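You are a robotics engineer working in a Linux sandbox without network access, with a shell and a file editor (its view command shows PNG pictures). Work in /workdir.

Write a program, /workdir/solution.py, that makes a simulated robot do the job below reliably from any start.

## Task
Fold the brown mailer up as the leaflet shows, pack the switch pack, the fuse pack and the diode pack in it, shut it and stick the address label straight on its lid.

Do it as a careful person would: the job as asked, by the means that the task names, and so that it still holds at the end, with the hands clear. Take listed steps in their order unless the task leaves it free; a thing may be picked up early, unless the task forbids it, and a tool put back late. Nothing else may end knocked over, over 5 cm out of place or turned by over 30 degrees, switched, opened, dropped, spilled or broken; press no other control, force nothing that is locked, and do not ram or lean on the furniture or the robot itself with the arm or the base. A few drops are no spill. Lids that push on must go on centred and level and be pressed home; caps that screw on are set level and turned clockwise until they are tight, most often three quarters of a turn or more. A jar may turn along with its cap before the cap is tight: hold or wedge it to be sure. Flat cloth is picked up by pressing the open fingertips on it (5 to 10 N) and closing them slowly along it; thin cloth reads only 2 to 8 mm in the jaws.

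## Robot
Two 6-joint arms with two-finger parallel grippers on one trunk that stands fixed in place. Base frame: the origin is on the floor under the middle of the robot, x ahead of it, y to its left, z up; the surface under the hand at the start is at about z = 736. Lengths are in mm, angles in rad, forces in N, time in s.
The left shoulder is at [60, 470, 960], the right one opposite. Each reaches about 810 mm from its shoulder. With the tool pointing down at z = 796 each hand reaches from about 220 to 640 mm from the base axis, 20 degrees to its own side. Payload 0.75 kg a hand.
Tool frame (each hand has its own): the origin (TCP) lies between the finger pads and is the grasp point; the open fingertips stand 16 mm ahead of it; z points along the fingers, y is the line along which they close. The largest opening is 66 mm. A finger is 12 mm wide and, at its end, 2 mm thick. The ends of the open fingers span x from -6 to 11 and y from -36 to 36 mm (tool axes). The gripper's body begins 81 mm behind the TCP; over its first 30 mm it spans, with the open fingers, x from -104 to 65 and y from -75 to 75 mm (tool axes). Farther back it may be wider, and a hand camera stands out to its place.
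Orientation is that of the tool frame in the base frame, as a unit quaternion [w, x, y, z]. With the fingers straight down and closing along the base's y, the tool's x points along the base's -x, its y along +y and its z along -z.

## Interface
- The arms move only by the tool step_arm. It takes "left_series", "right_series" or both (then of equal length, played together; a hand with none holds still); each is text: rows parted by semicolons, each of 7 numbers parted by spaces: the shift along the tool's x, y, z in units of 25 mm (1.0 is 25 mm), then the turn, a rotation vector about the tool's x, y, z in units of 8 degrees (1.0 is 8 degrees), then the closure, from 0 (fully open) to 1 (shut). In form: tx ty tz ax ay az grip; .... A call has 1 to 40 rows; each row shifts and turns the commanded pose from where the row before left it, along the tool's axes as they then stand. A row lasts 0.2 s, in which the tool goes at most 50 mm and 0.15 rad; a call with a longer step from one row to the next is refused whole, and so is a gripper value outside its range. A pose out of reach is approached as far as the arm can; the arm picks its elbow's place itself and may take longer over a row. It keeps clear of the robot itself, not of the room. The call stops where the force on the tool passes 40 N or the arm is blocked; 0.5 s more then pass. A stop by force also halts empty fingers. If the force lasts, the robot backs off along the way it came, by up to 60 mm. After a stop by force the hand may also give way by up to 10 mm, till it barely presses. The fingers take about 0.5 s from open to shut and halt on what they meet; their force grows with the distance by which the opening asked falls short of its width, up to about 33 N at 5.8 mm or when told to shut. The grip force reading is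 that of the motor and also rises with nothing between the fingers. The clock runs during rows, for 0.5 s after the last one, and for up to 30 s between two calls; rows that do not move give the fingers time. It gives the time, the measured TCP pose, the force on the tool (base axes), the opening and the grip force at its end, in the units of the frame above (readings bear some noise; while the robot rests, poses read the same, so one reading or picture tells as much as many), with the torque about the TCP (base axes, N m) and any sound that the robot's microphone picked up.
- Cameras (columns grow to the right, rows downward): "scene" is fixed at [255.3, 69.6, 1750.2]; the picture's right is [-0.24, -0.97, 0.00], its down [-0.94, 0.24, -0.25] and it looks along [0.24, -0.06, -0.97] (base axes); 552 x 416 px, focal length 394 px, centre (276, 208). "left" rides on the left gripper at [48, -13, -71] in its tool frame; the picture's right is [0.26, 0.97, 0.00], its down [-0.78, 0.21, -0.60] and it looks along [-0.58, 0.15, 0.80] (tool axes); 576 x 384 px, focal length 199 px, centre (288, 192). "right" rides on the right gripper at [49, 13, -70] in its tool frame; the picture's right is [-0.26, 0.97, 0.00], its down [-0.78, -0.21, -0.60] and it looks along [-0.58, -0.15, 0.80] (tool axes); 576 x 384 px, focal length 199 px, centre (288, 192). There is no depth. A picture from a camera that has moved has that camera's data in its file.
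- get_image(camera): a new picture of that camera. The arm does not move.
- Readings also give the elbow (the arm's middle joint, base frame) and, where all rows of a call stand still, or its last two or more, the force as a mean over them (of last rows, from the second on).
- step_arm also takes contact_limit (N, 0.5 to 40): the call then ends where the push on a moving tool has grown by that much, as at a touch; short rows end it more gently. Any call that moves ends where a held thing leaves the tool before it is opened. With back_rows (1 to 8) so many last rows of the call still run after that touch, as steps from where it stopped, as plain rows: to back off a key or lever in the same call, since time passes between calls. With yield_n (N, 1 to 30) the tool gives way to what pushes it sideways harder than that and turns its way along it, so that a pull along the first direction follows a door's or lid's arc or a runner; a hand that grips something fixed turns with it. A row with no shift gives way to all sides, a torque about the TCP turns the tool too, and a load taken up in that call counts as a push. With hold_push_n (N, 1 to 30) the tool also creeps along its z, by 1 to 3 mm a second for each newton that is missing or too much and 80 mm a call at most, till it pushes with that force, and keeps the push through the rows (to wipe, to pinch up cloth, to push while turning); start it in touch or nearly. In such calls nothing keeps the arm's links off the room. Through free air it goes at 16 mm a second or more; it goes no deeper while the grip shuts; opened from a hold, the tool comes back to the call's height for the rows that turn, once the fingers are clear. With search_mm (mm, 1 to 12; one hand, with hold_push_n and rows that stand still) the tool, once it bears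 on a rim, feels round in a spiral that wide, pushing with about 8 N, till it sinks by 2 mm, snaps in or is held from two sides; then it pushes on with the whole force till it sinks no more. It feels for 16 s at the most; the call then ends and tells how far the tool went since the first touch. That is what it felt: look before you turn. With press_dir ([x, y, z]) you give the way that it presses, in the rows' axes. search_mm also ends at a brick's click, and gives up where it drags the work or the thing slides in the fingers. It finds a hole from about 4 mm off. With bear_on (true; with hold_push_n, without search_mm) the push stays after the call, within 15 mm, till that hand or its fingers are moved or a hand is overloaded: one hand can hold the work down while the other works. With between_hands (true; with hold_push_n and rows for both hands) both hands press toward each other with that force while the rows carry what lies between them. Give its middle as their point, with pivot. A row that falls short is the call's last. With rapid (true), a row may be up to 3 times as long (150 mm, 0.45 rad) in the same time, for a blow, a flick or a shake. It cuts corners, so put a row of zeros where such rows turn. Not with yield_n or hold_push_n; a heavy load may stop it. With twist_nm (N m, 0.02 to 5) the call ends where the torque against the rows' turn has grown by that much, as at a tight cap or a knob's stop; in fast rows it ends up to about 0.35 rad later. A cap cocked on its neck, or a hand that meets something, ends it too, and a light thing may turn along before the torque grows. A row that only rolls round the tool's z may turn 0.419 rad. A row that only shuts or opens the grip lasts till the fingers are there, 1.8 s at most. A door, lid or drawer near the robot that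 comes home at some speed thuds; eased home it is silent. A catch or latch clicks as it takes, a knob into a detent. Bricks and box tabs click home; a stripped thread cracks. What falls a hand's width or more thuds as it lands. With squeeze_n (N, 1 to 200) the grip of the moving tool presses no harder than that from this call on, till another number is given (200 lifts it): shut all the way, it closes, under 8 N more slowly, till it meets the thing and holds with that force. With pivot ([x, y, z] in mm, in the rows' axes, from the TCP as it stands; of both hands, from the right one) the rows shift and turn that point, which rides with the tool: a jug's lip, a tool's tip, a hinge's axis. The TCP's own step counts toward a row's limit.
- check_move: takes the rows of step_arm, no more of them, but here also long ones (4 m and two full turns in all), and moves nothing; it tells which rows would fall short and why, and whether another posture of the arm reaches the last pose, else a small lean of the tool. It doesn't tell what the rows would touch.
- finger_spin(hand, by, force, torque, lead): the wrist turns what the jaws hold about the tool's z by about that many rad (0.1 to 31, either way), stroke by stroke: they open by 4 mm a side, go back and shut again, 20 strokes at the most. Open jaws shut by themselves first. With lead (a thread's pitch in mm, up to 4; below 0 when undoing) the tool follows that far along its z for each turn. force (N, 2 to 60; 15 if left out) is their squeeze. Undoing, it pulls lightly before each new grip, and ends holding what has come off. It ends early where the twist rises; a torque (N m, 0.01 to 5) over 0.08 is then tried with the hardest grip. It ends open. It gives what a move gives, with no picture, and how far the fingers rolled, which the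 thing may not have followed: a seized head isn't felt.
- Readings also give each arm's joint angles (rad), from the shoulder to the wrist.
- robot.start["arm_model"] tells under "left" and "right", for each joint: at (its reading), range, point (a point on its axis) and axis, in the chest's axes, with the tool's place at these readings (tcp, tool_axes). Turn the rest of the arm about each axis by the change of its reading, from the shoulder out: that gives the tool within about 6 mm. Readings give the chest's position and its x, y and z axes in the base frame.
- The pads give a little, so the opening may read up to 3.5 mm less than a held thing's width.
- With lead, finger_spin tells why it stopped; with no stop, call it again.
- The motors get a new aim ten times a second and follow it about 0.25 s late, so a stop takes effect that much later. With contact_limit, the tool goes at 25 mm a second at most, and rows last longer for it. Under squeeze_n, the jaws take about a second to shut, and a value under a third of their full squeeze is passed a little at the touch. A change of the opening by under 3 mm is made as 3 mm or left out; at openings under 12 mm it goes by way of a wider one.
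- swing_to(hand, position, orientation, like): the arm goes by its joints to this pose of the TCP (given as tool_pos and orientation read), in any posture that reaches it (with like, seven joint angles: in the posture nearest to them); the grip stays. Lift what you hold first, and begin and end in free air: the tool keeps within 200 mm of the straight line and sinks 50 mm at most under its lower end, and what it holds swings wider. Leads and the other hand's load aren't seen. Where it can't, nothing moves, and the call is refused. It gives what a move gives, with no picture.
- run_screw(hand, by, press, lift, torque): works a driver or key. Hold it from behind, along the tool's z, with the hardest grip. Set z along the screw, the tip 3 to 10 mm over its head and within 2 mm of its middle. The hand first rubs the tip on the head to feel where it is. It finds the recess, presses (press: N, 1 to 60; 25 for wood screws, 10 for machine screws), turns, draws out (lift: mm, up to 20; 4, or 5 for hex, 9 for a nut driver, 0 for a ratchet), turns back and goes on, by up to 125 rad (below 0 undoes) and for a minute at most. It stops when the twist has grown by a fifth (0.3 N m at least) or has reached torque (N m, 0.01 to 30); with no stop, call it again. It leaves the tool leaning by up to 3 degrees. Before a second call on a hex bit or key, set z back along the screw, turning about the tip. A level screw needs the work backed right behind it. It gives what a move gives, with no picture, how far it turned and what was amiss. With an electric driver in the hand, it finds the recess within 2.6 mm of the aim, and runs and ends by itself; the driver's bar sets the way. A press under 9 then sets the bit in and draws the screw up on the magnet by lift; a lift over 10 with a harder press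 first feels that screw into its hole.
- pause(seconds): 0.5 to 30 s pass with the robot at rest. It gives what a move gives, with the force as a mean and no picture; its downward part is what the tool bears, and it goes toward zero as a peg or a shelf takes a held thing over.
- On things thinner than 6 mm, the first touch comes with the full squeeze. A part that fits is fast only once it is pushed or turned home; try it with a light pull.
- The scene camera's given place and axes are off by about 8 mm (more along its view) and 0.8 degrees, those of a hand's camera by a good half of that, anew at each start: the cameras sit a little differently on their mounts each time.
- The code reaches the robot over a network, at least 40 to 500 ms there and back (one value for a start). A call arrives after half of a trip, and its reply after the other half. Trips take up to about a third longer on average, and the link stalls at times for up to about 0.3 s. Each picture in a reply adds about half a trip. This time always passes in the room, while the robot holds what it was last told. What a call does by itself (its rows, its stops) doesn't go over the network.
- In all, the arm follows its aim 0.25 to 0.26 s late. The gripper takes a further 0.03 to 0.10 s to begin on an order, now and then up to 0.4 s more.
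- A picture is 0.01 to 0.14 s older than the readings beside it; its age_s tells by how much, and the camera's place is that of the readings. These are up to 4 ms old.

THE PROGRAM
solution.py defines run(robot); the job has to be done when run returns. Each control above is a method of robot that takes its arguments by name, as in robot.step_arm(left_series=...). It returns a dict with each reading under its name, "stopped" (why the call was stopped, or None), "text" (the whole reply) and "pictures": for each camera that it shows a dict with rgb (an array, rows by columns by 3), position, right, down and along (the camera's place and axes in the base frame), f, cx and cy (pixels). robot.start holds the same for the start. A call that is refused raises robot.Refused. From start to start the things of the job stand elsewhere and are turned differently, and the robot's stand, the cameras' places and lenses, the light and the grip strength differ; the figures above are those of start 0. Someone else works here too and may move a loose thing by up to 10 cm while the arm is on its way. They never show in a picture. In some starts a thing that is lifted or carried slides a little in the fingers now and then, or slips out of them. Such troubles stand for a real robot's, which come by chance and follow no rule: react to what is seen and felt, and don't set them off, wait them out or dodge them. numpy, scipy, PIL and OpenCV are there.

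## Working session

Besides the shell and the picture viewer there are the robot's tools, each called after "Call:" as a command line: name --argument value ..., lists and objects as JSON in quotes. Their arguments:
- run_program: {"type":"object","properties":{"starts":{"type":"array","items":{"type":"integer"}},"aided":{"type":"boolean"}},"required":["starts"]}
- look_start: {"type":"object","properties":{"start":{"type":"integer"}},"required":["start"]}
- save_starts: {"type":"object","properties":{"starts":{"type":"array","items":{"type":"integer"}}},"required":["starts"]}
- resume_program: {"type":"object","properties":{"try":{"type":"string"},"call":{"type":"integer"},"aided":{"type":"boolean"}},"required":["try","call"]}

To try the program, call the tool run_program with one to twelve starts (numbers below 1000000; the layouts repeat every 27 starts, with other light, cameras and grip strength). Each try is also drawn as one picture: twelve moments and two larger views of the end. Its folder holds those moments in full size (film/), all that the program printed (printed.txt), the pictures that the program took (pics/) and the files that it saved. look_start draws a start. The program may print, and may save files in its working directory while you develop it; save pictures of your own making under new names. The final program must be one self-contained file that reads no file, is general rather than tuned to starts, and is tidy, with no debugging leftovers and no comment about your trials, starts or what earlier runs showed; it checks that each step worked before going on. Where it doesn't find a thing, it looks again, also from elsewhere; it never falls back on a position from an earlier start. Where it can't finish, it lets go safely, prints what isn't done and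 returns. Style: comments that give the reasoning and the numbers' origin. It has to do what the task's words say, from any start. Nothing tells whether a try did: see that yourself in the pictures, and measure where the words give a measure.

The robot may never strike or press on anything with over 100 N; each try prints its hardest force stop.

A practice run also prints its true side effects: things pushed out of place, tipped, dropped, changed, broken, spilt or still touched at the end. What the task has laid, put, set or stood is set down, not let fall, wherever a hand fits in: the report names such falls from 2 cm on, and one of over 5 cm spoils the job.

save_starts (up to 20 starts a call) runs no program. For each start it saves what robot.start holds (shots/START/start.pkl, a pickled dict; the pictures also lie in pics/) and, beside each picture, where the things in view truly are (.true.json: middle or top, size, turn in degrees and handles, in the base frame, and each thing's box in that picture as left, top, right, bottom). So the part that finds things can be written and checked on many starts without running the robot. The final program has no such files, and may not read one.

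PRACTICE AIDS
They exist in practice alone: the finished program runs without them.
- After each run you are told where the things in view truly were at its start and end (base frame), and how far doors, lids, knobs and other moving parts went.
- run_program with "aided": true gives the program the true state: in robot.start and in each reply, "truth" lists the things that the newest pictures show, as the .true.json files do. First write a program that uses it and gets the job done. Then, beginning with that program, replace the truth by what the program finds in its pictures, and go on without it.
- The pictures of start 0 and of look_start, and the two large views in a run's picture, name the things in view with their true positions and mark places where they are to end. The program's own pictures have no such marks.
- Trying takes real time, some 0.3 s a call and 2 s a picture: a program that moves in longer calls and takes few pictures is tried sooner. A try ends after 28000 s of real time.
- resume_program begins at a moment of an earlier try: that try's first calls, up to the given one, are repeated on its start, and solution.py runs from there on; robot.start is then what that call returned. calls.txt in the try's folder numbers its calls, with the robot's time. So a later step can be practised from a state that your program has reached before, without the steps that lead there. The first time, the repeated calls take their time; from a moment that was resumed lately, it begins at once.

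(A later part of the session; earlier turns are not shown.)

```bash
cd /workdir && cat > /tmp/e3.py <<'E'
exec(open('dev/ed.py').read())
sub('50','''PACK_RANGE = 390  # how far to either side packs are looked for; farther right lie other red things
''','')
sub('50','''(480, 0, table_z + PACK_HEIGHT), PACK_RANGE,''','''(480, 0, table_z + PACK_HEIGHT), 390,''')
sub('80','''            middles = places[:, :3, 3]
            good = allowed(places) & (self.mailer.distance(middles) > 60) & (abs(middles[:, 1]) < PACK_RANGE - 20)
''','''            good = allowed(places) & (self.mailer.distance(places[:, :3, 3]) > 60)
''')
E
python3 /tmp/e3.py; python3 build.py; grep -n "def best_match" -A22 src/40*.py; cat > /tmp/t5.py <<'E'
__name__='x'
exec(open('/workdir/dev/feas.py').read())
for l in open('/tmp/rollstates.txt'):
    L,f=l.split(); b=bench(f); run=f.split('/')[0]
    ns=[int(p.split('/')[-1].split('_')[0]) for p in sorted(glob.glob(f'/workdir/runs/{run}/pics/*_scene.png'))]
    best={n:(0,None) for n in PACKS}; hand=dict(best)
    for n in ns[1::9]:
        arms=feed(b,run,n)
        for a in [None]+arms:
            v=b.rig.view(a); d=hand if a else best
            for name in PACKS:
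                s,p=spot(v,name,ON_TABLE,(450,-560,b.rig.table_z+16),200,range(0,180,10),3)
                if s>d[name][0]: d[name]=(s,p)
    print(L,*[f'{k[0]}{s:.2f}@{p[0,3]:.0f},{p[1,3]:.0f}' for d in (best,hand) for k,(s,p) in d.items() if p is not None],flush=True)
E
python3 /tmp/t5.py
```

```text
150:def best_match(view, evidence, draw, size, near, spread, yaws, cell, method):
151-    """Slide the templates draw(yaw, ticks), size wide, over a level plan of the evidence,
152-    within the spread of the point near.  Gives the best score and its pose."""
153-    half, slack = int(size / 2 / cell), int(spread / cell)
154-    ticks = cell * np.arange(-half - slack, half + slack + 1)
155-    plan = sample(evidence, view.project(near + np.stack(np.meshgrid(ticks, ticks, [0.0]), -1)[:, :, 0]))
156-    found = []
157-    for yaw in yaws:
158-        template = draw(yaw, ticks[slack:len(ticks) - slack]).astype(np.float32)
159-        _, score, _, corner = cv2.minMaxLoc(cv2.matchTemplate(plan, template, method))
160-        found.append((score, *ticks[np.add(corner, half)], yaw))
161-    score, x, y, yaw = max(found)
162-    return score, lying(near[0] + x, near[1] + y, near[2], yaw)
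163-
164-
165-def search(view, mailer, spread, yaws, cell=5.0):
166-    """Find the mailer, in its present shape, by its silhouette.  Gives the score (up to 1) and the mailer."""
167-    near = mailer.pose[:3, 3]
168-
169-    def draw(yaw, ticks):
170-        trial = mailer.at(lying(*near, yaw))
171-        shape = np.zeros((len(ticks),) * 2, np.uint8)
172-        for name in NAMES:
0 s0.32@417,-653 f0.60@561,-503 d0.31@558,-500 s0.32@405,-416 f0.56@561,-572 d0.39@267,-746
1 s0.28@588,-725 f0.62@594,-458 d0.31@594,-455 s0.35@618,-755 f0.54@609,-512 d0.50@471,-362
2 s0.45@438,-494 f0.61@321,-566 d0.38@273,-674 s0.40@477,-521 f0.57@429,-521 d0.32@285,-374
3 s0.42@354,-680 f0.60@441,-590 d0.35@438,-623 s0.36@402,-395 f0.54@441,-650 d0.40@543,-608
4 s0.08@648,-365 f0.00@624,-380 d0.00@519,-362 s0.33@507,-374 f0.41@291,-383 d0.38@546,-653
5 s0.44@486,-581 f0.62@600,-503 d0.36@486,-581 s0.45@480,-575 f0.57@603,-506 d0.39@294,-746
6 s0.39@519,-629 f0.60@525,-614 d0.32@519,-629 s0.44@405,-686 f0.56@528,-656 d0.46@414,-623
7 s0.44@279,-752 f0.61@522,-515 d0.37@279,-752 s0.30@312,-443 f0.57@522,-596 d0.34@549,-530
8 s0.27@591,-581 f0.60@591,-563 d0.29@591,-551 s0.43@387,-431 f0.54@591,-566 d0.44@270,-758
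9 s0.40@438,-671 f0.59@426,-713 d0.35@429,-719 s0.42@351,-737 f0.45@435,-662 d0.44@321,-740
10 s0.41@573,-518 f0.61@573,-467 d0.35@573,-455 s0.39@633,-416 f0.52@576,-497 d0.47@516,-758
11 s0.28@585,-374 f0.62@585,-362 d0.30@585,-362 s0.39@504,-443 f0.59@588,-596 d0.41@633,-389
12 s0.28@579,-530 f0.63@579,-569 d0.33@525,-365 s0.42@300,-365 f0.61@465,-749 d0.35@621,-551
13 s0.42@564,-518 f0.62@555,-473 d0.34@564,-518 s0.44@564,-479 f0.61@549,-434 d0.41@645,-758
14 s0.30@465,-404 f0.58@648,-467 d0.28@642,-437 s0.42@627,-395 f0.46@576,-677 d0.41@582,-752
15 s0.36@555,-596 f0.62@555,-557 d0.37@558,-590 s0.36@483,-650 f0.55@567,-605 d0.37@447,-695
16 s0.48@489,-557 f0.66@366,-611 d0.38@489,-557 s0.40@501,-536 f0.60@624,-686 d0.38@345,-650
17 s0.41@558,-578 f0.62@561,-536 d0.35@561,-575 s0.32@252,-467 f0.52@558,-554 d0.35@483,-740
18 s0.50@399,-620 f0.62@450,-515 d0.41@528,-557 s0.38@396,-596 f0.41@417,-374 d0.32@576,-683
19 s0.48@291,-437 f0.60@423,-599 d0.42@291,-440 s0.40@396,-389 f0.51@393,-500 d0.48@441,-599
20 s0.33@453,-368 f0.63@483,-632 d0.31@486,-602 s0.44@600,-554 f0.57@399,-692 d0.37@591,-533
21 s0.49@462,-497 f0.41@648,-578 d0.35@462,-497 s0.45@501,-668 f0.62@462,-509 d0.38@501,-671
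22 s0.39@582,-443 f0.67@585,-467 d0.36@585,-467 s0.43@585,-446 f0.57@594,-755 d0.39@648,-461
23 s0.34@327,-578 f0.62@336,-605 d0.36@342,-581 s0.43@354,-653 f0.55@327,-650 d0.46@324,-608
24 s0.30@489,-443 f0.61@555,-365 d0.32@555,-368 s0.37@477,-425 f0.54@567,-404 d0.35@606,-662
25 s0.47@405,-638 f0.63@408,-620 d0.37@402,-635 s0.47@309,-632 f0.56@408,-656 d0.39@369,-437
26 s0.28@300,-386 f0.63@612,-545 d0.31@612,-518 s0.30@264,-404 f0.53@624,-572 d0.38@621,-740
```

```bash
cd /workdir; grep -n "SURE" src/*.py | cut -c1-150; cat > /tmp/t6.py <<'E'
__name__='x'
exec(open('/workdir/dev/feas.py').read())
import re
S={n:[] for n in PACKS}; H={n:[] for n in PACKS}; HC={n:[] for n in PACKS}
for d in sorted(glob.glob('/workdir/runs/1[345]*')):
    try: L=open(d+'/log.txt').read()
    except Exception: continue
    m=re.search(r'(\d+) \d+s SAVED cal',L)
    if not m: continue
    run=d.split('/')[-1]
    try: b=bench(f'{run}/state_{m[1]}')
    except Exception: continue
    ns=[int(p.split('/')[-1].split('_')[0]) for p in sorted(glob.glob(f'{d}/pics/*_scene.png'))]
    if len(ns)<3: continue
    feed(b,run,ns[1]); v=b.rig.view()
    for name in PACKS:
        S[name].append(spot(v,name,ON_TABLE,b.things[name][:3,3],40,range(0,180,10),3)[0])
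for n in PACKS: print(n,len(S[n]),np.round(np.sort(S[n])[:8],2),np.median(S[n]))
E
python3 /tmp/t6.py; cat /tmp/all_before.txt;  for s in $(seq 0 26); do f=/tmp/mock/$s/log.txt; [ $f -nt /tmp/src_157 ] && echo -n "$s:$(grep -c nudging $f) "; done
```

```text
src/50_room.py:18:SURE = 0.6  # a thing's picture correlates with its looks by more than this, and nothing else does
src/50_room.py:19:SURE_IN_BOX = 0.45  # there a pack has its neighbours in the picture too
src/60_bench.py:202:            if score > SURE:
src/80_fetching.py:61:            if score < SURE:
src/80_fetching.py:211:            if score > SURE_IN_BOX:
src/80_fetching.py:214:            if score > SURE:
src/80_fetching.py:250:        if on_lid > SURE:
src/80_fetching.py:252:        elif on_feeder > SURE:
src/80_fetching.py:264:        if score > SURE:
src/80_fetching.py:268:        return score > SURE
src/80_fetching.py:286:        if score < SURE:
switch pack 50 [0.64 0.76 0.76 0.76 0.78 0.79 0.79 0.8 ] 0.8655154705047607
fuse pack 50 [0.7  0.76 0.77 0.82 0.83 0.83 0.84 0.84] 0.872810423374176
diode pack 50 [0.74 0.75 0.77 0.78 0.79 0.79 0.79 0.8 ] 0.8461301028728485
0:0 1:0 2:0 3:0 4:0 5:0 6:0 7:0 8:0 9:0 10:0 11:0 12:0 13:0 14:0 15:0 16:0 17:0 18:0 19:0 20:0 21:0 22:0 23:0 24:0 25:0 
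```

```bash
cd /workdir && cat > /tmp/e4.py <<'E'
exec(open('dev/ed.py').read())
sub('50','''SURE = 0.6  # a thing's picture correlates with its looks by more than this, and nothing else does
SURE_IN_BOX = 0.45  # there a pack has its neighbours in the picture too
''','''SURE = 0.6  # a thing's picture correlates with its looks by more than this
SURE_IN_BOX = 0.45  # there a pack has its neighbours in the picture too
SURE_ANYWHERE = {**dict.fromkeys(PACKS, SURE), 'fuse pack': 0.69}  # the torch is red and white too
''')
sub('50','''def spot_loose(view, name, table_z):
    """The same anywhere on the table.  The label's feeder faces the robot."""
    if name in PACKS:
        return spot(view, name, ON_TABLE, (480, 0, table_z + PACK_HEIGHT), 390, range(0, 180, 10), 3)''','''def spot_loose(view, name, table_z, leftward=0.0):
    """The same anywhere on the table ahead, or that far to the side.  The label's feeder faces the robot."""
    if name in PACKS:
        return spot(view, name, ON_TABLE, (480, leftward, table_z + PACK_HEIGHT), 390, range(0, 180, 10), 3)''')
sub('60','''            if score > SURE:
''','''            if score > SURE_ANYWHERE[name]:
''')
sub('60','''        self.delivered = set()
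''','''        self.put_aside = {}  # the y at which packs have been set down to that end
        self.delivered = set()
''')
sub('60','''        self.cramped = None  # the last task for which there was no place
''','')
sub('60','''        self.delivered = set()
''','''        self.cramped = None  # the last task for which there was no place
        self.delivered = set()
''')
sub('80','''            score, pose = spot_loose(view, name, self.rig.table_z)
            if score > SURE:''','''            score, pose = spot_loose(view, name, self.rig.table_z, min(self.put_aside.get(name, 0) / 2, 0))
            if score > SURE_ANYWHERE[name]:''')
sub('80','''            self.carry_over(name, *parts)
        return bool(parts)''','''            self.put_aside[name] = parts[1].anchor[1, 3]
            self.carry_over(name, *parts)
        return bool(parts)''')
sub('dev/hooks.py',"b.cramped=None;","b.cramped=None; b.put_aside={};")
E
python3 /tmp/e4.py; N=200 ./go.sh x_job 155_start187/state_482 | grep -v "look\|engage" | cut -c1-150 | head -50
```

```text
The mailer is packed, shut and labelled.
The label is 0 degrees off straight.
482 816s best_for none
482 816s FOLD 482 roll R side in > 
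482 816s SETBACK there is no free place on the table where the arms can do this.
485 831s best_for (320.0,-100.0)/90.0
495 865s FOLD room pick491r f[270,33]>[272,-501]
495 865s best_for (300.0,-100.0)/100.0
500 890s tow R@[-55,-94,2] az-90 el0 r270 f0(300.0,-100.0)/100.0
513 930s FOLD 495 roll R side in t @501 > 
526 974s FOLD 513 L back ear @514 > 
541 1008s FOLD 526 crease L wall top @527 > 
554 1048s FOLD 541 L front ear @542 > 
569 1095s FOLD 554 roll L side in @555 > 
569 1095s best_for (320.0,-80.0)/-120.0
574 1115s tow R@[-28,-94,2] az-90 el0 r270 f0(320.0,-80.0)/-120.0
590 1152s DELIVER 569 switch pack t pick580l @581 seen[-32, 4]/-90 [-157,-123,8]/64/0
606 1191s DELIVER 590 fuse pack pick596r @597 seen[-1, 4]/-90 [-72,-101,8]/-29/0
606 1191s best_for (320.0,-80.0)/-160.0
611 1206s tow R@[-28,-94,2] az-90 el0 r270 f0(320.0,-80.0)/-160.0
627 1245s DELIVER 606 diode pack t pick617r @618 seen[39, 4]/-90 [-251,81,8]/30/0
627 1245s DELIVER 627 centre seen[-32, 4]/-90 [-41,-196,8]/-76/0 seen[-1, 4]/-90 [9,-124,8]/11/0 seen[39, 4]/-90 [-251,81,8]/30/0
627 1245s best_for (320.0,20.0)/-80.0
632 1266s tow R@[-55,-94,2] az-65 el0 r270 f0(320.0,20.0)/-80.0
645 1309s FOLD 627 R wing t @633 > 
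658 1352s FOLD 645 L wing @646 > 
658 1352s best_for (420.0,-140.0)/-120.0
663 1371s tow R@[28,-94,2] az-90 el0 r270 f0(420.0,-140.0)/-120.0
675 1402s FOLD 658 crease tuck flap t @664 > 
689 1437s FOLD 675 shut lid @676 > 
689 1437s best_for (320.0,-220.0)/-130.0
698 1456s drag (320.0,-220.0)/-130.0
718 1509s DELIVER 689 label D pick704l L@[-8,-12,66] az-135 el13 r270 f0 R@[40,16,66] az120 el43 r270 f0 seen[18, 2]/0 [-300,-116,76]/19/0
729 1554s DELIVER 718 dab @719
730 1556s DONE 54s real
```

Call:
resume_program --try "155_start187" --call 482 --aided true

```text
start 187: the program crashed; ended at 817 s after 0 calls; force stops 0; side effects: none; picture: runs/159_start187/film.png
truly, at the start (base frame, mm): brown mailer middle [262.0, -189.0, 737.0], turned -125.0 degrees; switch pack middle [292.0, 118.0, 743.0], turned 124.0 degrees; brown mailer inside top [265.0, -191.0, 738.0], turned -125.0 degrees; fuse pack middle [269.0, 33.0, 743.0], turned -149.0 degrees; diode pack middle [483.0, -74.0, 743.0], turned 64.0 degrees; address label middle [424.0, 85.0, 811.0], turned -111.0 degrees; brown mailer tuck flap middle [460.0, -328.0, 737.0], turned to -0.0 degrees (shut 90.0, open 0.0); label feeder middle [480.0, 63.0, 773.0], turned -111.0 degrees; brown mailer lid middle [396.0, -284.0, 737.0], turned to -0.0 degrees (shut 90.0, open 0.0); leaflet middle [688.0, -389.0, 868.0], turned -98.0 degrees; brown mailer right lid wing middle [342.0, -361.0, 737.0], turned to 0.0 degrees (shut 90.0, open 0.0); brown mailer left inner wall middle [367.0, -39.0, 737.0], turned to -0.0 degrees (shut 90.0, open 0.0); brown mailer left lid wing middle [451.0, -206.0, 737.0], turned to 0.0 degrees (shut 90.0, open 0.0); brown mailer left wall top middle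 [348.0, -66.0, 737.0], turned to -0.0 degrees (shut 90.0, open 0.0); brown mailer back wall middle [330.0, -237.0, 737.0], turned to -0.0 degrees (shut 90.0, open 0.0); brown mailer left front ear middle [254.0, -58.0, 737.0], turned to -0.0 degrees (shut 90.0, open 0.0)
truly, at the end (base frame, mm): brown mailer middle [350.0, -192.0, 737.0], turned -99.0 degrees; switch pack middle [292.0, 118.0, 743.0], turned 124.0 degrees; brown mailer inside top [354.0, -193.0, 738.0], turned -99.0 degrees; fuse pack middle [269.0, 33.0, 743.0], turned -149.0 degrees; diode pack middle [583.0, -70.0, 743.0], turned 50.0 degrees; address label middle [424.0, 85.0, 811.0], turned -111.0 degrees; brown mailer right inner wall middle [331.0, -307.0, 808.0], turned to 1.6 degrees (shut 90.0, open 0.0); brown mailer front wall middle [295.0, -183.0, 768.0], turned to 81.6 degrees (shut 90.0, open 0.0); brown mailer lid middle [432.0, -206.0, 845.0], turned to 0.6 degrees (shut 90.0, open 0.0); brown mailer left front ear middle [311.0, -82.0, 767.0], turned to -1.2 degrees (shut 90.0, open 0.0); brown mailer right lid wing middle [416.0, -300.0, 845.0], turned to 0.2 degrees (shut 90.0, open 0.0); brown mailer left lid wing middle [447.0, -112.0, 845.0], turned to 0.0 degrees (shut 90.0, open 0.0); brown mailer right wall top middle [328.0, -323.0, 778.0], turned to 78.6 degrees (shut 90.0, open 0.0); brown mailer tuck flap middle [453.0, -209.0, 920.0], turned to 0.0 degrees (shut 90.0, open 0.0); brown mailer back wall middle [410.0, -202.0, 767.0], turned to 73.6 degrees (shut 90.0, open 0.0); brown mailer right front ear middle [304.0, -267.0, 770.0], turned to 87.3 degrees (shut 90.0, open 0.0)
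truly, parts that move: brown mailer tuck flap turns from 90 (shut) to 0 (open) degrees: -0 at the start, -0 to -0 on the way, 0 at the end; brown mailer lid turns from 90 (shut) to 0 (open) degrees: -0 at the start, -0 to 9.9 on the way, 0.6 at the end; brown mailer right lid wing turns from 90 (shut) to 0 (open) degrees: 0 at the start, 0 to 0.2 on the way, 0.2 at the end; brown mailer left inner wall turns from 90 (shut) to 0 (open) degrees: -0 at the start, -0 to 0.1 on the way, 0.1 at the end; brown mailer left lid wing turns from 90 (shut) to 0 (open) degrees: 0 at the start, 0 to 0 on the way, 0 at the end; brown mailer left wall top turns from 90 (shut) to 0 (open) degrees: -0 at the start, -0.1 to 0.1 on the way, 0 at the end; brown mailer back wall turns from 90 (shut) to 0 (open) degrees: -0 at the start, -0 to 140.7 on the way, 73.6 at the end; brown mailer left front ear turns from 90 (shut) to 0 (open) degrees: -0 at the start, -3.1 to -0 on the way, -1.2 at the end
test
```

```bash
cd /workdir; cat runs/159_start187/log.txt runs/159_start187/printed.txt | cut -c1-400; cat dev/resume.txt; sed -n 480,484p runs/155_start187/calls.txt | cut -c1-120
```

```text
482 817s SAVED 
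482 817s best_for none
482 817s FOLD 482 roll R side in > 
482 817s SETBACK there is no free place on the table where the arms can do this.
482 817s save:3043 < _rec:3124 < work:2952 < main:3169 < run:3104 PicklingError("Can't pickle <class '<run_path>.Task'>: import of module '<run_path>' failed")
test
155_start187/state_482
480 816.5 s get_image
481 816.6 s get_image
482 816.8 s get_image
483 834.2 s step_arm
484 834.2 s get_image
```

```bash
cd /workdir && sed -i "s/if k not in('rig','mailer','room')})/if k not in('rig','mailer','room','cramped')})/" dev/hooks.py && grep -c "'cramped')" dev/hooks.py && cat > dev/x_rock.py <<'E'
def main(robot):
    b=begin(robot,Job)
    if '195' in os.getcwd():
        # test of the recovery: the first tow lets go of the blank too high
        tow=Job.tow; first=[1]
        def bad(b,parts,track):
            if not first: return tow(b,parts,track)
            first.pop(); (part,),rig=parts,b.rig; arm,keys=part.arm,b.keys(part); b.reach_in(part)
            tools=Stations.in_steps(track,14)@inverse(track[0])@keys[2].tool
            rig.move(b.path(part,keys[2:3]).by(4*Z,20).through(arm.solve(shift(4*Z)@tools)).by(22*Z,20).wait(0.8,gap=60).by(60*Z,40))
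            b.mailer=b.mailer.at(track[-1])
        Job.tow=bad
    f=Job.fold
    def g(b,step,fo):
        if 'wing' in step.name or ('195' in os.getcwd() and 'ear' in step.name): 1/0
        f(b,step,fo)
    Job.fold=g
    b.work()
E
echo 155_start187/state_482 158_start195/state_207 > dev/resume.txt; python3 build.py dev/aid.py dev/x_rock.py && echo built
```

```text
1
built
```

Call:
resume_program --try "155_start187" --call 482 --aided true

```text
start 187: the program crashed; ended at 1314 s after 243 calls; force stops 0; side effects: none; picture: runs/160_start187/film.png
truly, at the start (base frame, mm): brown mailer middle [262.0, -189.0, 737.0], turned -125.0 degrees; switch pack middle [292.0, 118.0, 743.0], turned 124.0 degrees; brown mailer inside top [265.0, -191.0, 738.0], turned -125.0 degrees; fuse pack middle [269.0, 33.0, 743.0], turned -149.0 degrees; diode pack middle [483.0, -74.0, 743.0], turned 64.0 degrees; address label middle [424.0, 85.0, 811.0], turned -111.0 degrees; brown mailer tuck flap middle [460.0, -328.0, 737.0], turned to -0.0 degrees (shut 90.0, open 0.0); label feeder middle [480.0, 63.0, 773.0], turned -111.0 degrees; brown mailer lid middle [396.0, -284.0, 737.0], turned to -0.0 degrees (shut 90.0, open 0.0); leaflet middle [688.0, -389.0, 868.0], turned -98.0 degrees; brown mailer right lid wing middle [342.0, -361.0, 737.0], turned to 0.0 degrees (shut 90.0, open 0.0); brown mailer left inner wall middle [367.0, -39.0, 737.0], turned to -0.0 degrees (shut 90.0, open 0.0); brown mailer left lid wing middle [451.0, -206.0, 737.0], turned to 0.0 degrees (shut 90.0, open 0.0); brown mailer left wall top middle [348.0, -66.0, 737.0], turned to -0.0 degrees (shut 90.0, open 0.0); brown mailer back wall middle [330.0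, -237.0, 737.0], turned to -0.0 degrees (shut 90.0, open 0.0); brown mailer left front ear middle [254.0, -58.0, 737.0], turned to -0.0 degrees (shut 90.0, open 0.0)
truly, at the end (base frame, mm): brown mailer middle [360.0, -137.0, 737.0], turned 124.0 degrees; switch pack middle [376.0, -175.0, 746.0], turned -150.0 degrees; brown mailer inside top [357.0, -140.0, 738.0], turned 124.0 degrees; fuse pack middle [358.0, -142.0, 746.0], turned -148.0 degrees; diode pack middle [331.0, -106.0, 746.0], turned -148.0 degrees; address label middle [424.0, 85.0, 811.0], turned -111.0 degrees; brown mailer lid middle [317.0, -167.0, 850.0], turned to -0.3 degrees (shut 90.0, open 0.0); brown mailer right wall top middle [315.0, -71.0, 800.0], turned to 83.7 degrees (shut 90.0, open 0.0); brown mailer right lid wing middle [264.0, -88.0, 850.0], turned to 0.2 degrees (shut 90.0, open 0.0); brown mailer right inner wall middle [317.0, -74.0, 770.0], turned to 95.6 degrees (shut 90.0, open 0.0); brown mailer tuck flap middle [317.0, -167.0, 927.0], turned to 0.0 degrees (shut 90.0, open 0.0); brown mailer right outer wall middle [313.0, -69.0, 769.0], turned to 89.6 degrees (shut 90.0, open 0.0); brown mailer front wall middle [403.0, -108.0, 768.0], turned to 89.4 degrees (shut 90.0, open 0.0); brown mailer back wall middle [318.0, -167.0, 769.0], turned to 89.9 degrees (shut 90.0, open 0.0); brown mailer left wall top middle [406.0, -204.0, 800.0], turned to 86.0 degrees (shut 90.0, open 0.0); brown mailer left inner wall middle [403.0, -200.0, 770.0], turned to 93.4 degrees (shut 90.0, open 0.0)
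truly, parts that move: brown mailer tuck flap turns from 90 (shut) to 0 (open) degrees: -0 at the start, -0 to -0 on the way, 0 at the end; brown mailer lid turns from 90 (shut) to 0 (open) degrees: -0 at the start, -0.3 to 5.7 on the way, -0.3 at the end; brown mailer right lid wing turns from 90 (shut) to 0 (open) degrees: 0 at the start, 0 to 0.2 on the way, 0.2 at the end; brown mailer left inner wall turns from 90 (shut) to 0 (open) degrees: -0 at the start, -0 to 96.9 on the way, 93.4 at the end; brown mailer left lid wing turns from 90 (shut) to 0 (open) degrees: 0 at the start, -2.7 to 0 on the way, -1.4 at the end; brown mailer left wall top turns from 90 (shut) to 0 (open) degrees: -0 at the start, -0 to 150.7 on the way, 86 at the end; brown mailer back wall turns from 90 (shut) to 0 (open) degrees: -0 at the start, -0 to 90 on the way, 89.9 at the end; brown mailer left front ear turns from 90 (shut) to 0 (open) degrees: -0 at the start, -1.2 to 145.9 on the way, 89.4 at the end
test
```

Call:
resume_program --try "158_start195" --call 207 --aided true

```text
start 195: the program crashed; ended at 609 s after 79 calls; force stops 0; side effects: wp box left inner is still touched; picture: runs/161_start195/film.png
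truly, at the start (base frame, mm): brown mailer middle [338.0, -195.0, 739.0], turned -117.0 degrees; switch pack middle [288.0, 94.0, 746.0], turned 85.0 degrees; brown mailer inside top [341.0, -197.0, 741.0], turned -117.0 degrees; fuse pack middle [426.0, 105.0, 746.0], turned 38.0 degrees; diode pack middle [302.0, 19.0, 746.0], turned -14.0 degrees; address label middle [504.0, 43.0, 813.0], turned -66.0 degrees; brown mailer front wall middle [264.0, -157.0, 739.0], turned to 0.0 degrees (shut 90.0, open 0.0); brown mailer left front ear middle [313.0, -67.0, 739.0], turned to -0.0 degrees (shut 90.0, open 0.0); brown mailer left outer wall middle [391.0, -93.0, 739.0], turned to -0.0 degrees (shut 90.0, open 0.0); brown mailer back wall middle [411.0, -233.0, 739.0], turned to -0.0 degrees (shut 90.0, open 0.0); brown mailer left wall top middle [407.0, -62.0, 739.0], turned to -0.0 degrees (shut 90.0, open 0.0); brown mailer left back ear middle [457.0, -142.0, 739.0], turned to 0.0 degrees (shut 90.0, open 0.0); brown mailer right front ear middle [218.0, -249.0, 739.0], turned to -0.0 degrees (shut 90.0, open 0.0); brown mailer right outer wall middle [285.0, -297.0, 739.0], turned to -0.0 degrees (shut 90.0, open 0.0); brown mailer left inner wall middle [422.0, -32.0, 739.0], turned to -0.0 degrees (shut 90.0, open 0.0); brown mailer right back ear middle [363.0, -324.0, 739.0], turned to 0.0 degrees (shut 90.0, open 0.0)
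truly, at the end (base frame, mm): brown mailer middle [339.0, -179.0, 756.0], turned -10.0 degrees; switch pack middle [288.0, 94.0, 746.0], turned 85.0 degrees; brown mailer inside top [340.0, -175.0, 756.0], turned -10.0 degrees; fuse pack middle [426.0, 105.0, 746.0], turned 38.0 degrees; diode pack middle [361.0, 138.0, 746.0], turned -152.0 degrees; address label middle [504.0, 43.0, 813.0], turned -66.0 degrees; brown mailer lid middle [366.0, -23.0, 767.0], turned to 0.1 degrees (shut 90.0, open 0.0); brown mailer left lid wing middle [273.0, -7.0, 767.0], turned to 0.3 degrees (shut 90.0, open 0.0); brown mailer back wall middle [353.0, -101.0, 747.0], turned to 32.6 degrees (shut 90.0, open 0.0); brown mailer left back ear middle [252.0, -85.0, 747.0], turned to 0.3 degrees (shut 90.0, open 0.0); brown mailer right front ear middle [432.0, -242.0, 803.0], turned to -1.3 degrees (shut 90.0, open 0.0); brown mailer front wall middle [331.0, -224.0, 804.0], turned to 76.8 degrees (shut 90.0, open 0.0); brown mailer tuck flap middle [379.0, 51.0, 786.0], turned to 0.0 degrees (shut 90.0, open 0.0); brown mailer left outer wall middle [226.0, -159.0, 756.0], turned to -0.0 degrees (shut 90.0, open 0.0); brown mailer right lid wing middle [460.0, -39.0, 767.0], turned to 0.0 degrees (shut 90.0, open 0.0); brown mailer left front ear middle [230.0, -207.0, 803.0], turned to -1.3 degrees (shut 90.0, open 0.0)
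truly, parts that move: brown mailer front wall turns from 90 (shut) to 0 (open) degrees: 0 at the start, 0 to 135.6 on the way, 76.8 at the end; brown mailer left front ear turns from 90 (shut) to 0 (open) degrees: -0 at the start, -1.5 to -0 on the way, -1.3 at the end; brown mailer left outer wall turns from 90 (shut) to 0 (open) degrees: -0 at the start, -0 to 1.1 on the way, -0 at the end; brown mailer back wall turns from 90 (shut) to 0 (open) degrees: -0 at the start, -0 to 37.4 on the way, 32.6 at the end; brown mailer left wall top turns from 90 (shut) to 0 (open) degrees: -0 at the start, -0.1 to -0 on the way, -0.1 at the end; brown mailer left back ear turns from 90 (shut) to 0 (open) degrees: 0 at the start, 0 to 0.3 on the way, 0.3 at the end; brown mailer right front ear turns from 90 (shut) to 0 (open) degrees: -0 at the start, -1.5 to -0 on the way, -1.3 at the end; brown mailer right outer wall turns from 90 (shut) to 0 (open) degrees: -0 at the start, -0 to 1.1 on the way, 0.4 at the end
test
```

```bash
cd /workdir; grep -v "look\|SAVED\|engage" runs/160_start187/log.txt | cut -c1-150; echo; grep -v SAVED runs/161_start195/log.txt | cut -c1-190; grep -n "def distance" -A3 /dev/null; cat runs/161_start195/printed.txt
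```

```text
482 817s best_for none
482 817s FOLD 482 roll R side in > 
482 817s SETBACK there is no free place on the table where the arms can do this.
489 836s best_for (320.0,-100.0)/90.0
507 883s FOLD room pick502r f[270,30]>[272,-504]
507 883s best_for (300.0,-100.0)/100.0
517 917s tow R@[-55,-94,2] az-90 el0 r270 f0(300.0,-100.0)/100.0
541 957s FOLD 507 roll R side in t @523 ERR532[B+13] click538 left hand out of reach, approached as fa539 > F88 B88 RBe89 Ro90 Ri96
541 957s SETBACK a move was cut short 
550 978s recover ERR545[Ro-54 Ri-98]
574 1030s FOLD 550 L back ear @554 > LBe86
599 1074s FOLD 574 crease L wall top @578 > Lt82
623 1119s FOLD 599 L front ear @603 > LFe96
647 1168s FOLD 623 roll L side in @627 click640 ERR647[LBe+13 LFe+11] > LFe90 Lo90 Li93
647 1168s best_for (360.0,-160.0)/130.0
654 1193s tow R@[-55,-94,2] az-90 el0 r270 f0(360.0,-160.0)/130.0
676 1228s DELIVER 647 switch pack t pick666r @669 seen[-33, 4]/89 [-32,5,11]/89/0
692 1259s DELIVER 676 fuse pack pick683r @686 seen[4, 2]/90 [5,4,11]/90/0
692 1259s best_for (360.0,-140.0)/120.0
700 1278s tow R@[-55,-94,2] az-90 el0 r270 f0(360.0,-140.0)/120.0
719 1312s DELIVER 692 diode pack t pick710r @713 seen[42, 6]/-88 [44,8,11]/-88/0
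725 1312s DELIVER 719 centre seen[-39, 3]/-90 [-39,4,11]/90/0 seen[-2, 1]/-88 [-1,3,11]/-88/0 seen[42, 6]/-88 [44,8,11]/-88/0
725 1312s g:3182 < work:2959 < main:3185 < run:3104 ZeroDivisionError('division by zero')

207 389s best_for (340.0,-180.0)/-10.0
210 397s look 1 fit390 (416.7,-238.5)/8.2 F80 B34 | 
215 411s look 1 fit-408 (327.5,-179.5)/-10.2 F80 B34 | tip-19 d12/-0
215 411s FOLD 207 back wall ERR215[tip-19 d12/-0] > tip19
215 411s SETBACK the mailer has changed its shape.
217 416s look 0 fit-66 (330.6,-190.1)/-13.1 tip34 F80 B34 | tip+15
219 416s look 0 fit-67 (330.9,-190.2)/-13.1 tip34 F80 B34 | tip+15
224 428s look 2 fit334 (338.2,-183.5)/-10.0 tip19 F76 B33 | 
224 428s recover ERR217[tip+15]
224 428s best_for none
224 428s FOLD 224 lay blank down > 
224 428s SETBACK there is no free place on the table where the arms can do this.
226 439s look 0 fit8 (342.6,-189.2)/-10.4 tip33 F76 B33 | tip+14
231 449s look 2 fit409 (338.0,-183.0)/-10.0 tip19 F76 B35 lid-2 | 
231 449s recover ERR226[tip+14]
231 449s best_for none
231 449s best_for none
231 449s best_for none
231 449s best_for none
231 449s best_for none
231 449s best_for none
231 449s best_for none
233 466s look 0 fit83 (332.3,-179.0)/-10.2 tip19 F76 B35 lid-2 | 
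233 466s FOLD room
233 466s best_for none
233 466s FOLD 233 lay blank down > 
233 466s SETBACK there is no free place on the table where the arms can do this.
235 469s look 0 fit-96 (330.8,-190.8)/-13.3 tip35 F76 B35 lid-2 | tip+16
237 469s look 0 fit-94 (330.7,-190.7)/-13.3 tip35 F76 B35 lid-2 | tip+16
242 480s look 2 fit449 (338.4,-183.3)/-10.0 tip19 F75 B36 lid-5 | 
242 480s recover ERR235[tip+16]
242 480s best_for none
242 480s best_for none
242 480s best_for none
242 480s best_for none
242 480s best_for none
242 480s best_for none
242 480s best_for none
244 495s look 0 fit77 (333.7,-179.7)/-10.3 tip19 F75 B36 lid-5 | 
244 495s FOLD room
244 495s best_for none
244 495s FOLD 244 lay blank down > 
244 495s SETBACK there is no free place on the table where the arms can do this.
246 499s look 0 fit-95 (330.2,-191.0)/-13.6 tip36 F75 B36 lid-5 | tip+17
248 499s look 0 fit-103 (330.6,-191.4)/-13.6 tip36 F75 B36 lid-5 | tip+17
253 511s look 2 fit362 (337.3,-182.6)/-9.9 tip19 F75 B38 lid-8 | 
253 511s recover ERR246[tip+17]
253 511s best_for none
253 511s best_for none
253 511s best_for none
253 511s best_for none
253 511s best_for none
253 511s best_for none
253 511s best_for none
255 528s look 0 fit77 (332.6,-179.6)/-10.2 tip19 F75 B38 lid-8 | 
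255 528s FOLD room
255 528s best_for none
255 528s FOLD 255 lay blank down > 
255 528s SETBACK there is no free place on the table where the arms can do this.
257 531s look 0 fit-110 (330.0,-191.6)/-14.1 tip38 F75 B38 lid-8 | tip+19 d7/-4
259 531s look 0 fit-112 (330.0,-191.7)/-14.1 tip38 F75 B38 lid-8 | tip+19 d7/-4
264 543s look 2 fit415 (338.4,-183.3)/-10.0 tip20 F75 B37 lid-5 | 
264 543s recover ERR257[tip+19 d7/-4]
264 543s best_for none
264 543s best_for none
264 543s best_for none
264 543s best_for none
264 543s best_for none
264 543s best_for none
264 543s best_for none
266 560s look 0 fit81 (332.8,-180.6)/-10.2 tip20 F75 B37 lid-5 | 
266 560s FOLD room
266 560s best_for none
266 560s FOLD 266 lay blank down > 
266 560s SETBACK there is no free place on the table where the arms can do this.
268 564s look 0 fit-97 (330.0,-191.1)/-13.7 tip37 F75 B37 lid-5 | tip+18
270 564s look 0 fit-93 (330.0,-191.2)/-13.7 tip37 F75 B37 lid-5 | tip+18
275 576s look 2 fit372 (338.3,-183.0)/-10.0 tip19 F76 B36 lid-5 | 
275 576s recover ERR268[tip+18]
275 576s best_for none
275 576s best_for none
275 576s best_for none
275 576s best_for none
275 576s best_for none
275 576s best_for none
275 576s best_for none
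277 592s look 0 fit77 (332.7,-179.7)/-10.2 tip19 F76 B36 lid-5 | 
277 592s FOLD room
277 592s best_for none
277 592s FOLD 277 lay blank down > 
277 592s SETBACK there is no free place on the table where the arms can do this.
279 596s look 0 fit-102 (330.1,-191.1)/-13.6 tip36 F76 B36 lid-5 | tip+17
281 596s look 0 fit-98 (330.3,-191.1)/-13.7 tip36 F76 B36 lid-5 | tip+17
286 608s look 2 fit355 (337.6,-182.5)/-10.0 tip19 F75 B36 lid-5 | 
286 608s recover ERR279[tip+17]
286 608s count:2969 < work:2955 < main:3185 < run:3104 GiveUp('6 tries to make room have failed')
test
```

```bash
cd /workdir && cat > /tmp/e5.py <<'E'
exec(open('dev/ed.py').read())
sub('45','''    back = mailer.angles['back wall']
    return [mailer.bent({'bottom': angle}) for angle in (0, back)] if 15 < back < 60 else [mailer]
''','''    back, bottom = mailer.angles['back wall'], mailer.angles['bottom']
    return [mailer] + [mailer.bent({'bottom': angle}) for angle in (0, back) if back < 60 and abs(angle - bottom) > 10]
''')
sub('70','''    return Task([rocking(shape, 'bottom', on_card((60, 110, 140), (0, -30)), {'bottom': 0}, 0)])
''','''    """The blank may lean against something as it is, so it is only the shape in which it ends that needs room."""
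    stroke = rocking(shape, 'bottom', on_card((60, 110, 140), (0, -30)), {'bottom': 0}, 0)
    stroke.keys = [key._replace(shape=stroke.keys[-1].shape) for key in stroke.keys]
    return Task([stroke])
''')
sub('58','''        near = np.flatnonzero(self.apart(self.poses, self.start) < 36)
        lengths = self.apart(self.poses[near], self.start) + 1
        links.append(np.c_[np.full(len(near), x.size), near, lengths * toll[near]])
''','''        # If a mishap has left the mailer where no station is free, it makes for the nearest that is.
        lengths = self.apart(self.poses, self.start) + 1
        near = np.flatnonzero(lengths <= max(37, lengths[toll < np.inf].min(initial=120)))
        links.append(np.c_[np.full(len(near), x.size), near, (lengths * toll)[near]])
''')
E
python3 /tmp/e5.py; awk 'length>120' src/*.py; N=200 ./go.sh x_rock 161_start195/state_224 | grep -v "look" | cut -c1-150 | head -20; echo 161_start195/state_224 > dev/resume.txt
```

```text
225 434s FOLD room
226 439s engage R@[-60,0,3] az60 el68 r225 f0
237 460s FOLD 225 lay blank down @226 > 
237 460s best_for (340.0,-180.0)/-10.0
238 465s engage L@[25,250,0] az105 el15 r270 f20 R@[140,25,3] az-30 el54 r90 f0
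250 512s FOLD 237 back wall @238 > 
250 512s g:3186 < work:2963 < main:3189 < run:3108 ZeroDivisionError('division by zero')
```

Call:
resume_program --try "161_start195" --call 224 --aided true

```text
start 195: the program crashed; ended at 527 s after 38 calls; force stops 0; side effects: none; picture: runs/162_start195/film.png
truly, at the start (base frame, mm): brown mailer middle [338.0, -195.0, 739.0], turned -117.0 degrees; switch pack middle [288.0, 94.0, 746.0], turned 85.0 degrees; brown mailer inside top [341.0, -197.0, 741.0], turned -117.0 degrees; fuse pack middle [426.0, 105.0, 746.0], turned 38.0 degrees; diode pack middle [302.0, 19.0, 746.0], turned -14.0 degrees; address label middle [504.0, 43.0, 813.0], turned -66.0 degrees; brown mailer front wall middle [264.0, -157.0, 739.0], turned to 0.0 degrees (shut 90.0, open 0.0); brown mailer left front ear middle [313.0, -67.0, 739.0], turned to -0.0 degrees (shut 90.0, open 0.0); brown mailer left outer wall middle [391.0, -93.0, 739.0], turned to -0.0 degrees (shut 90.0, open 0.0); brown mailer back wall middle [411.0, -233.0, 739.0], turned to -0.0 degrees (shut 90.0, open 0.0); brown mailer left wall top middle [407.0, -62.0, 739.0], turned to -0.0 degrees (shut 90.0, open 0.0); brown mailer left back ear middle [457.0, -142.0, 739.0], turned to 0.0 degrees (shut 90.0, open 0.0); brown mailer right front ear middle [218.0, -249.0, 739.0], turned to -0.0 degrees (shut 90.0, open 0.0); brown mailer right outer wall middle [285.0, -297.0, 739.0], turned to -0.0 degrees (shut 90.0, open 0.0); brown mailer left inner wall middle [422.0, -32.0, 739.0], turned to -0.0 degrees (shut 90.0, open 0.0); brown mailer right back ear middle [363.0, -324.0, 739.0], turned to 0.0 degrees (shut 90.0, open 0.0)
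truly, at the end (base frame, mm): brown mailer middle [338.0, -183.0, 739.0], turned -10.0 degrees; switch pack middle [288.0, 94.0, 746.0], turned 85.0 degrees; brown mailer inside top [339.0, -179.0, 741.0], turned -10.0 degrees; fuse pack middle [426.0, 105.0, 746.0], turned 38.0 degrees; diode pack middle [361.0, 138.0, 746.0], turned -152.0 degrees; address label middle [504.0, 43.0, 813.0], turned -66.0 degrees; brown mailer tuck flap middle [352.0, -104.0, 928.0], turned to 0.0 degrees (shut 90.0, open 0.0); brown mailer lid middle [350.0, -114.0, 851.0], turned to 1.4 degrees (shut 90.0, open 0.0); brown mailer right lid wing middle [444.0, -130.0, 851.0], turned to 0.0 degrees (shut 90.0, open 0.0); brown mailer front wall middle [329.0, -240.0, 770.0], turned to 76.9 degrees (shut 90.0, open 0.0); brown mailer back wall middle [348.0, -127.0, 771.0], turned to 80.4 degrees (shut 90.0, open 0.0); brown mailer left lid wing middle [256.0, -99.0, 851.0], turned to 0.3 degrees (shut 90.0, open 0.0); brown mailer right front ear middle [430.0, -258.0, 769.0], turned to -1.3 degrees (shut 90.0, open 0.0); brown mailer right back ear middle [449.0, -144.0, 769.0], turned to -1.0 degrees (shut 90.0, open 0.0); brown mailer right outer wall middle [452.0, -202.0, 739.0], turned to -0.0 degrees (shut 90.0, open 0.0); brown mailer left front ear middle [227.0, -224.0, 769.0], turned to -1.4 degrees (shut 90.0, open 0.0)
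truly, parts that move: brown mailer front wall turns from 90 (shut) to 0 (open) degrees: 0 at the start, 0 to 80.6 on the way, 76.9 at the end; brown mailer left front ear turns from 90 (shut) to 0 (open) degrees: -0 at the start, -1.4 to -0 on the way, -1.4 at the end; brown mailer left outer wall turns from 90 (shut) to 0 (open) degrees: -0 at the start, -0 to -0 on the way, 0 at the end; brown mailer back wall turns from 90 (shut) to 0 (open) degrees: -0 at the start, -0 to 138 on the way, 80.4 at the end; brown mailer left wall top turns from 90 (shut) to 0 (open) degrees: -0 at the start, -0.1 to -0 on the way, -0.1 at the end; brown mailer left back ear turns from 90 (shut) to 0 (open) degrees: 0 at the start, -1 to 0.3 on the way, -1 at the end; brown mailer right front ear turns from 90 (shut) to 0 (open) degrees: -0 at the start, -1.4 to -0 on the way, -1.3 at the end; brown mailer right outer wall turns from 90 (shut) to 0 (open) degrees: -0 at the start, -0 to 0.4 on the way, -0 at the end
test
```

```bash
cd /workdir && cat > dev/x_stress.py <<'E'
def main(robot):
    b=begin(robot,Job); R=np.random.default_rng(int(time.time())); b.random=np.random.default_rng(R.integers(1000))
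    when=R.integers(1,14); n=[0]; f=Job.fold
    def g(b,step,fo):
        n[0]+=1
        if n[0]==when:
            name=list(PACKS)[R.integers(3)]; b.want(name)
            for _ in range(200):
                a=R.uniform(0,7); p=shift(R.uniform(50,100)*np.array([np.cos(a),np.sin(a),0]))@b.things[name]@turn(Z,R.uniform(-30,30)); ball=np.array([[*p[:2,3],b.rig.table_z,38]])
                if b.room.clearance(ball)>0 and b.room.from_edge[b.room.cells(ball[0])]>40 and b.mailer.distance(p[:3,3])>40:
                    log('MOVED',name,ps(b.things[name]),ps(p)); b.things[name]=p; break
            b.want(None)
        f(b,step,fo)
    Job.fold=g
    for nm in('tow','drag'):
        def t(b,*a,f=getattr(Job,nm)):
            f(b,*a); b.mailer=b.mailer.at(b.mailer.pose@lying(*R.normal(0,3.5,2),0,R.normal(0,1.3)))
        setattr(Job,nm,t)
    b.work(); b.finish(); log('DONE',f'{time.time()-SPY.t0:.0f}s real')
E
pgrep -f mock.py; (P=1 nice ./all.sh x_stress > /tmp/all_stress.txt 2>&1 &); sleep 8; python3 build.py final; cp solution.py /tmp/final_163.py; rm -rf /tmp/src_163; cp -r src /tmp/src_163; tail -12 solution.py; grep -c "MOVED" /tmp/allsol/solution.py solution.py
```

```text
            print(f'The label is {abs(wrap(yaw_of(self.label), 180)):.0f} degrees off straight.')


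def run(robot):
    job = Job(robot)
    try:
        job.set_up()
        job.work()
    except (Setback, GiveUp, robot.Refused) as trouble:
        print(f'Giving up: {trouble}.')
    finally:
        job.finish()
/tmp/allsol/solution.py:1
solution.py:0
```

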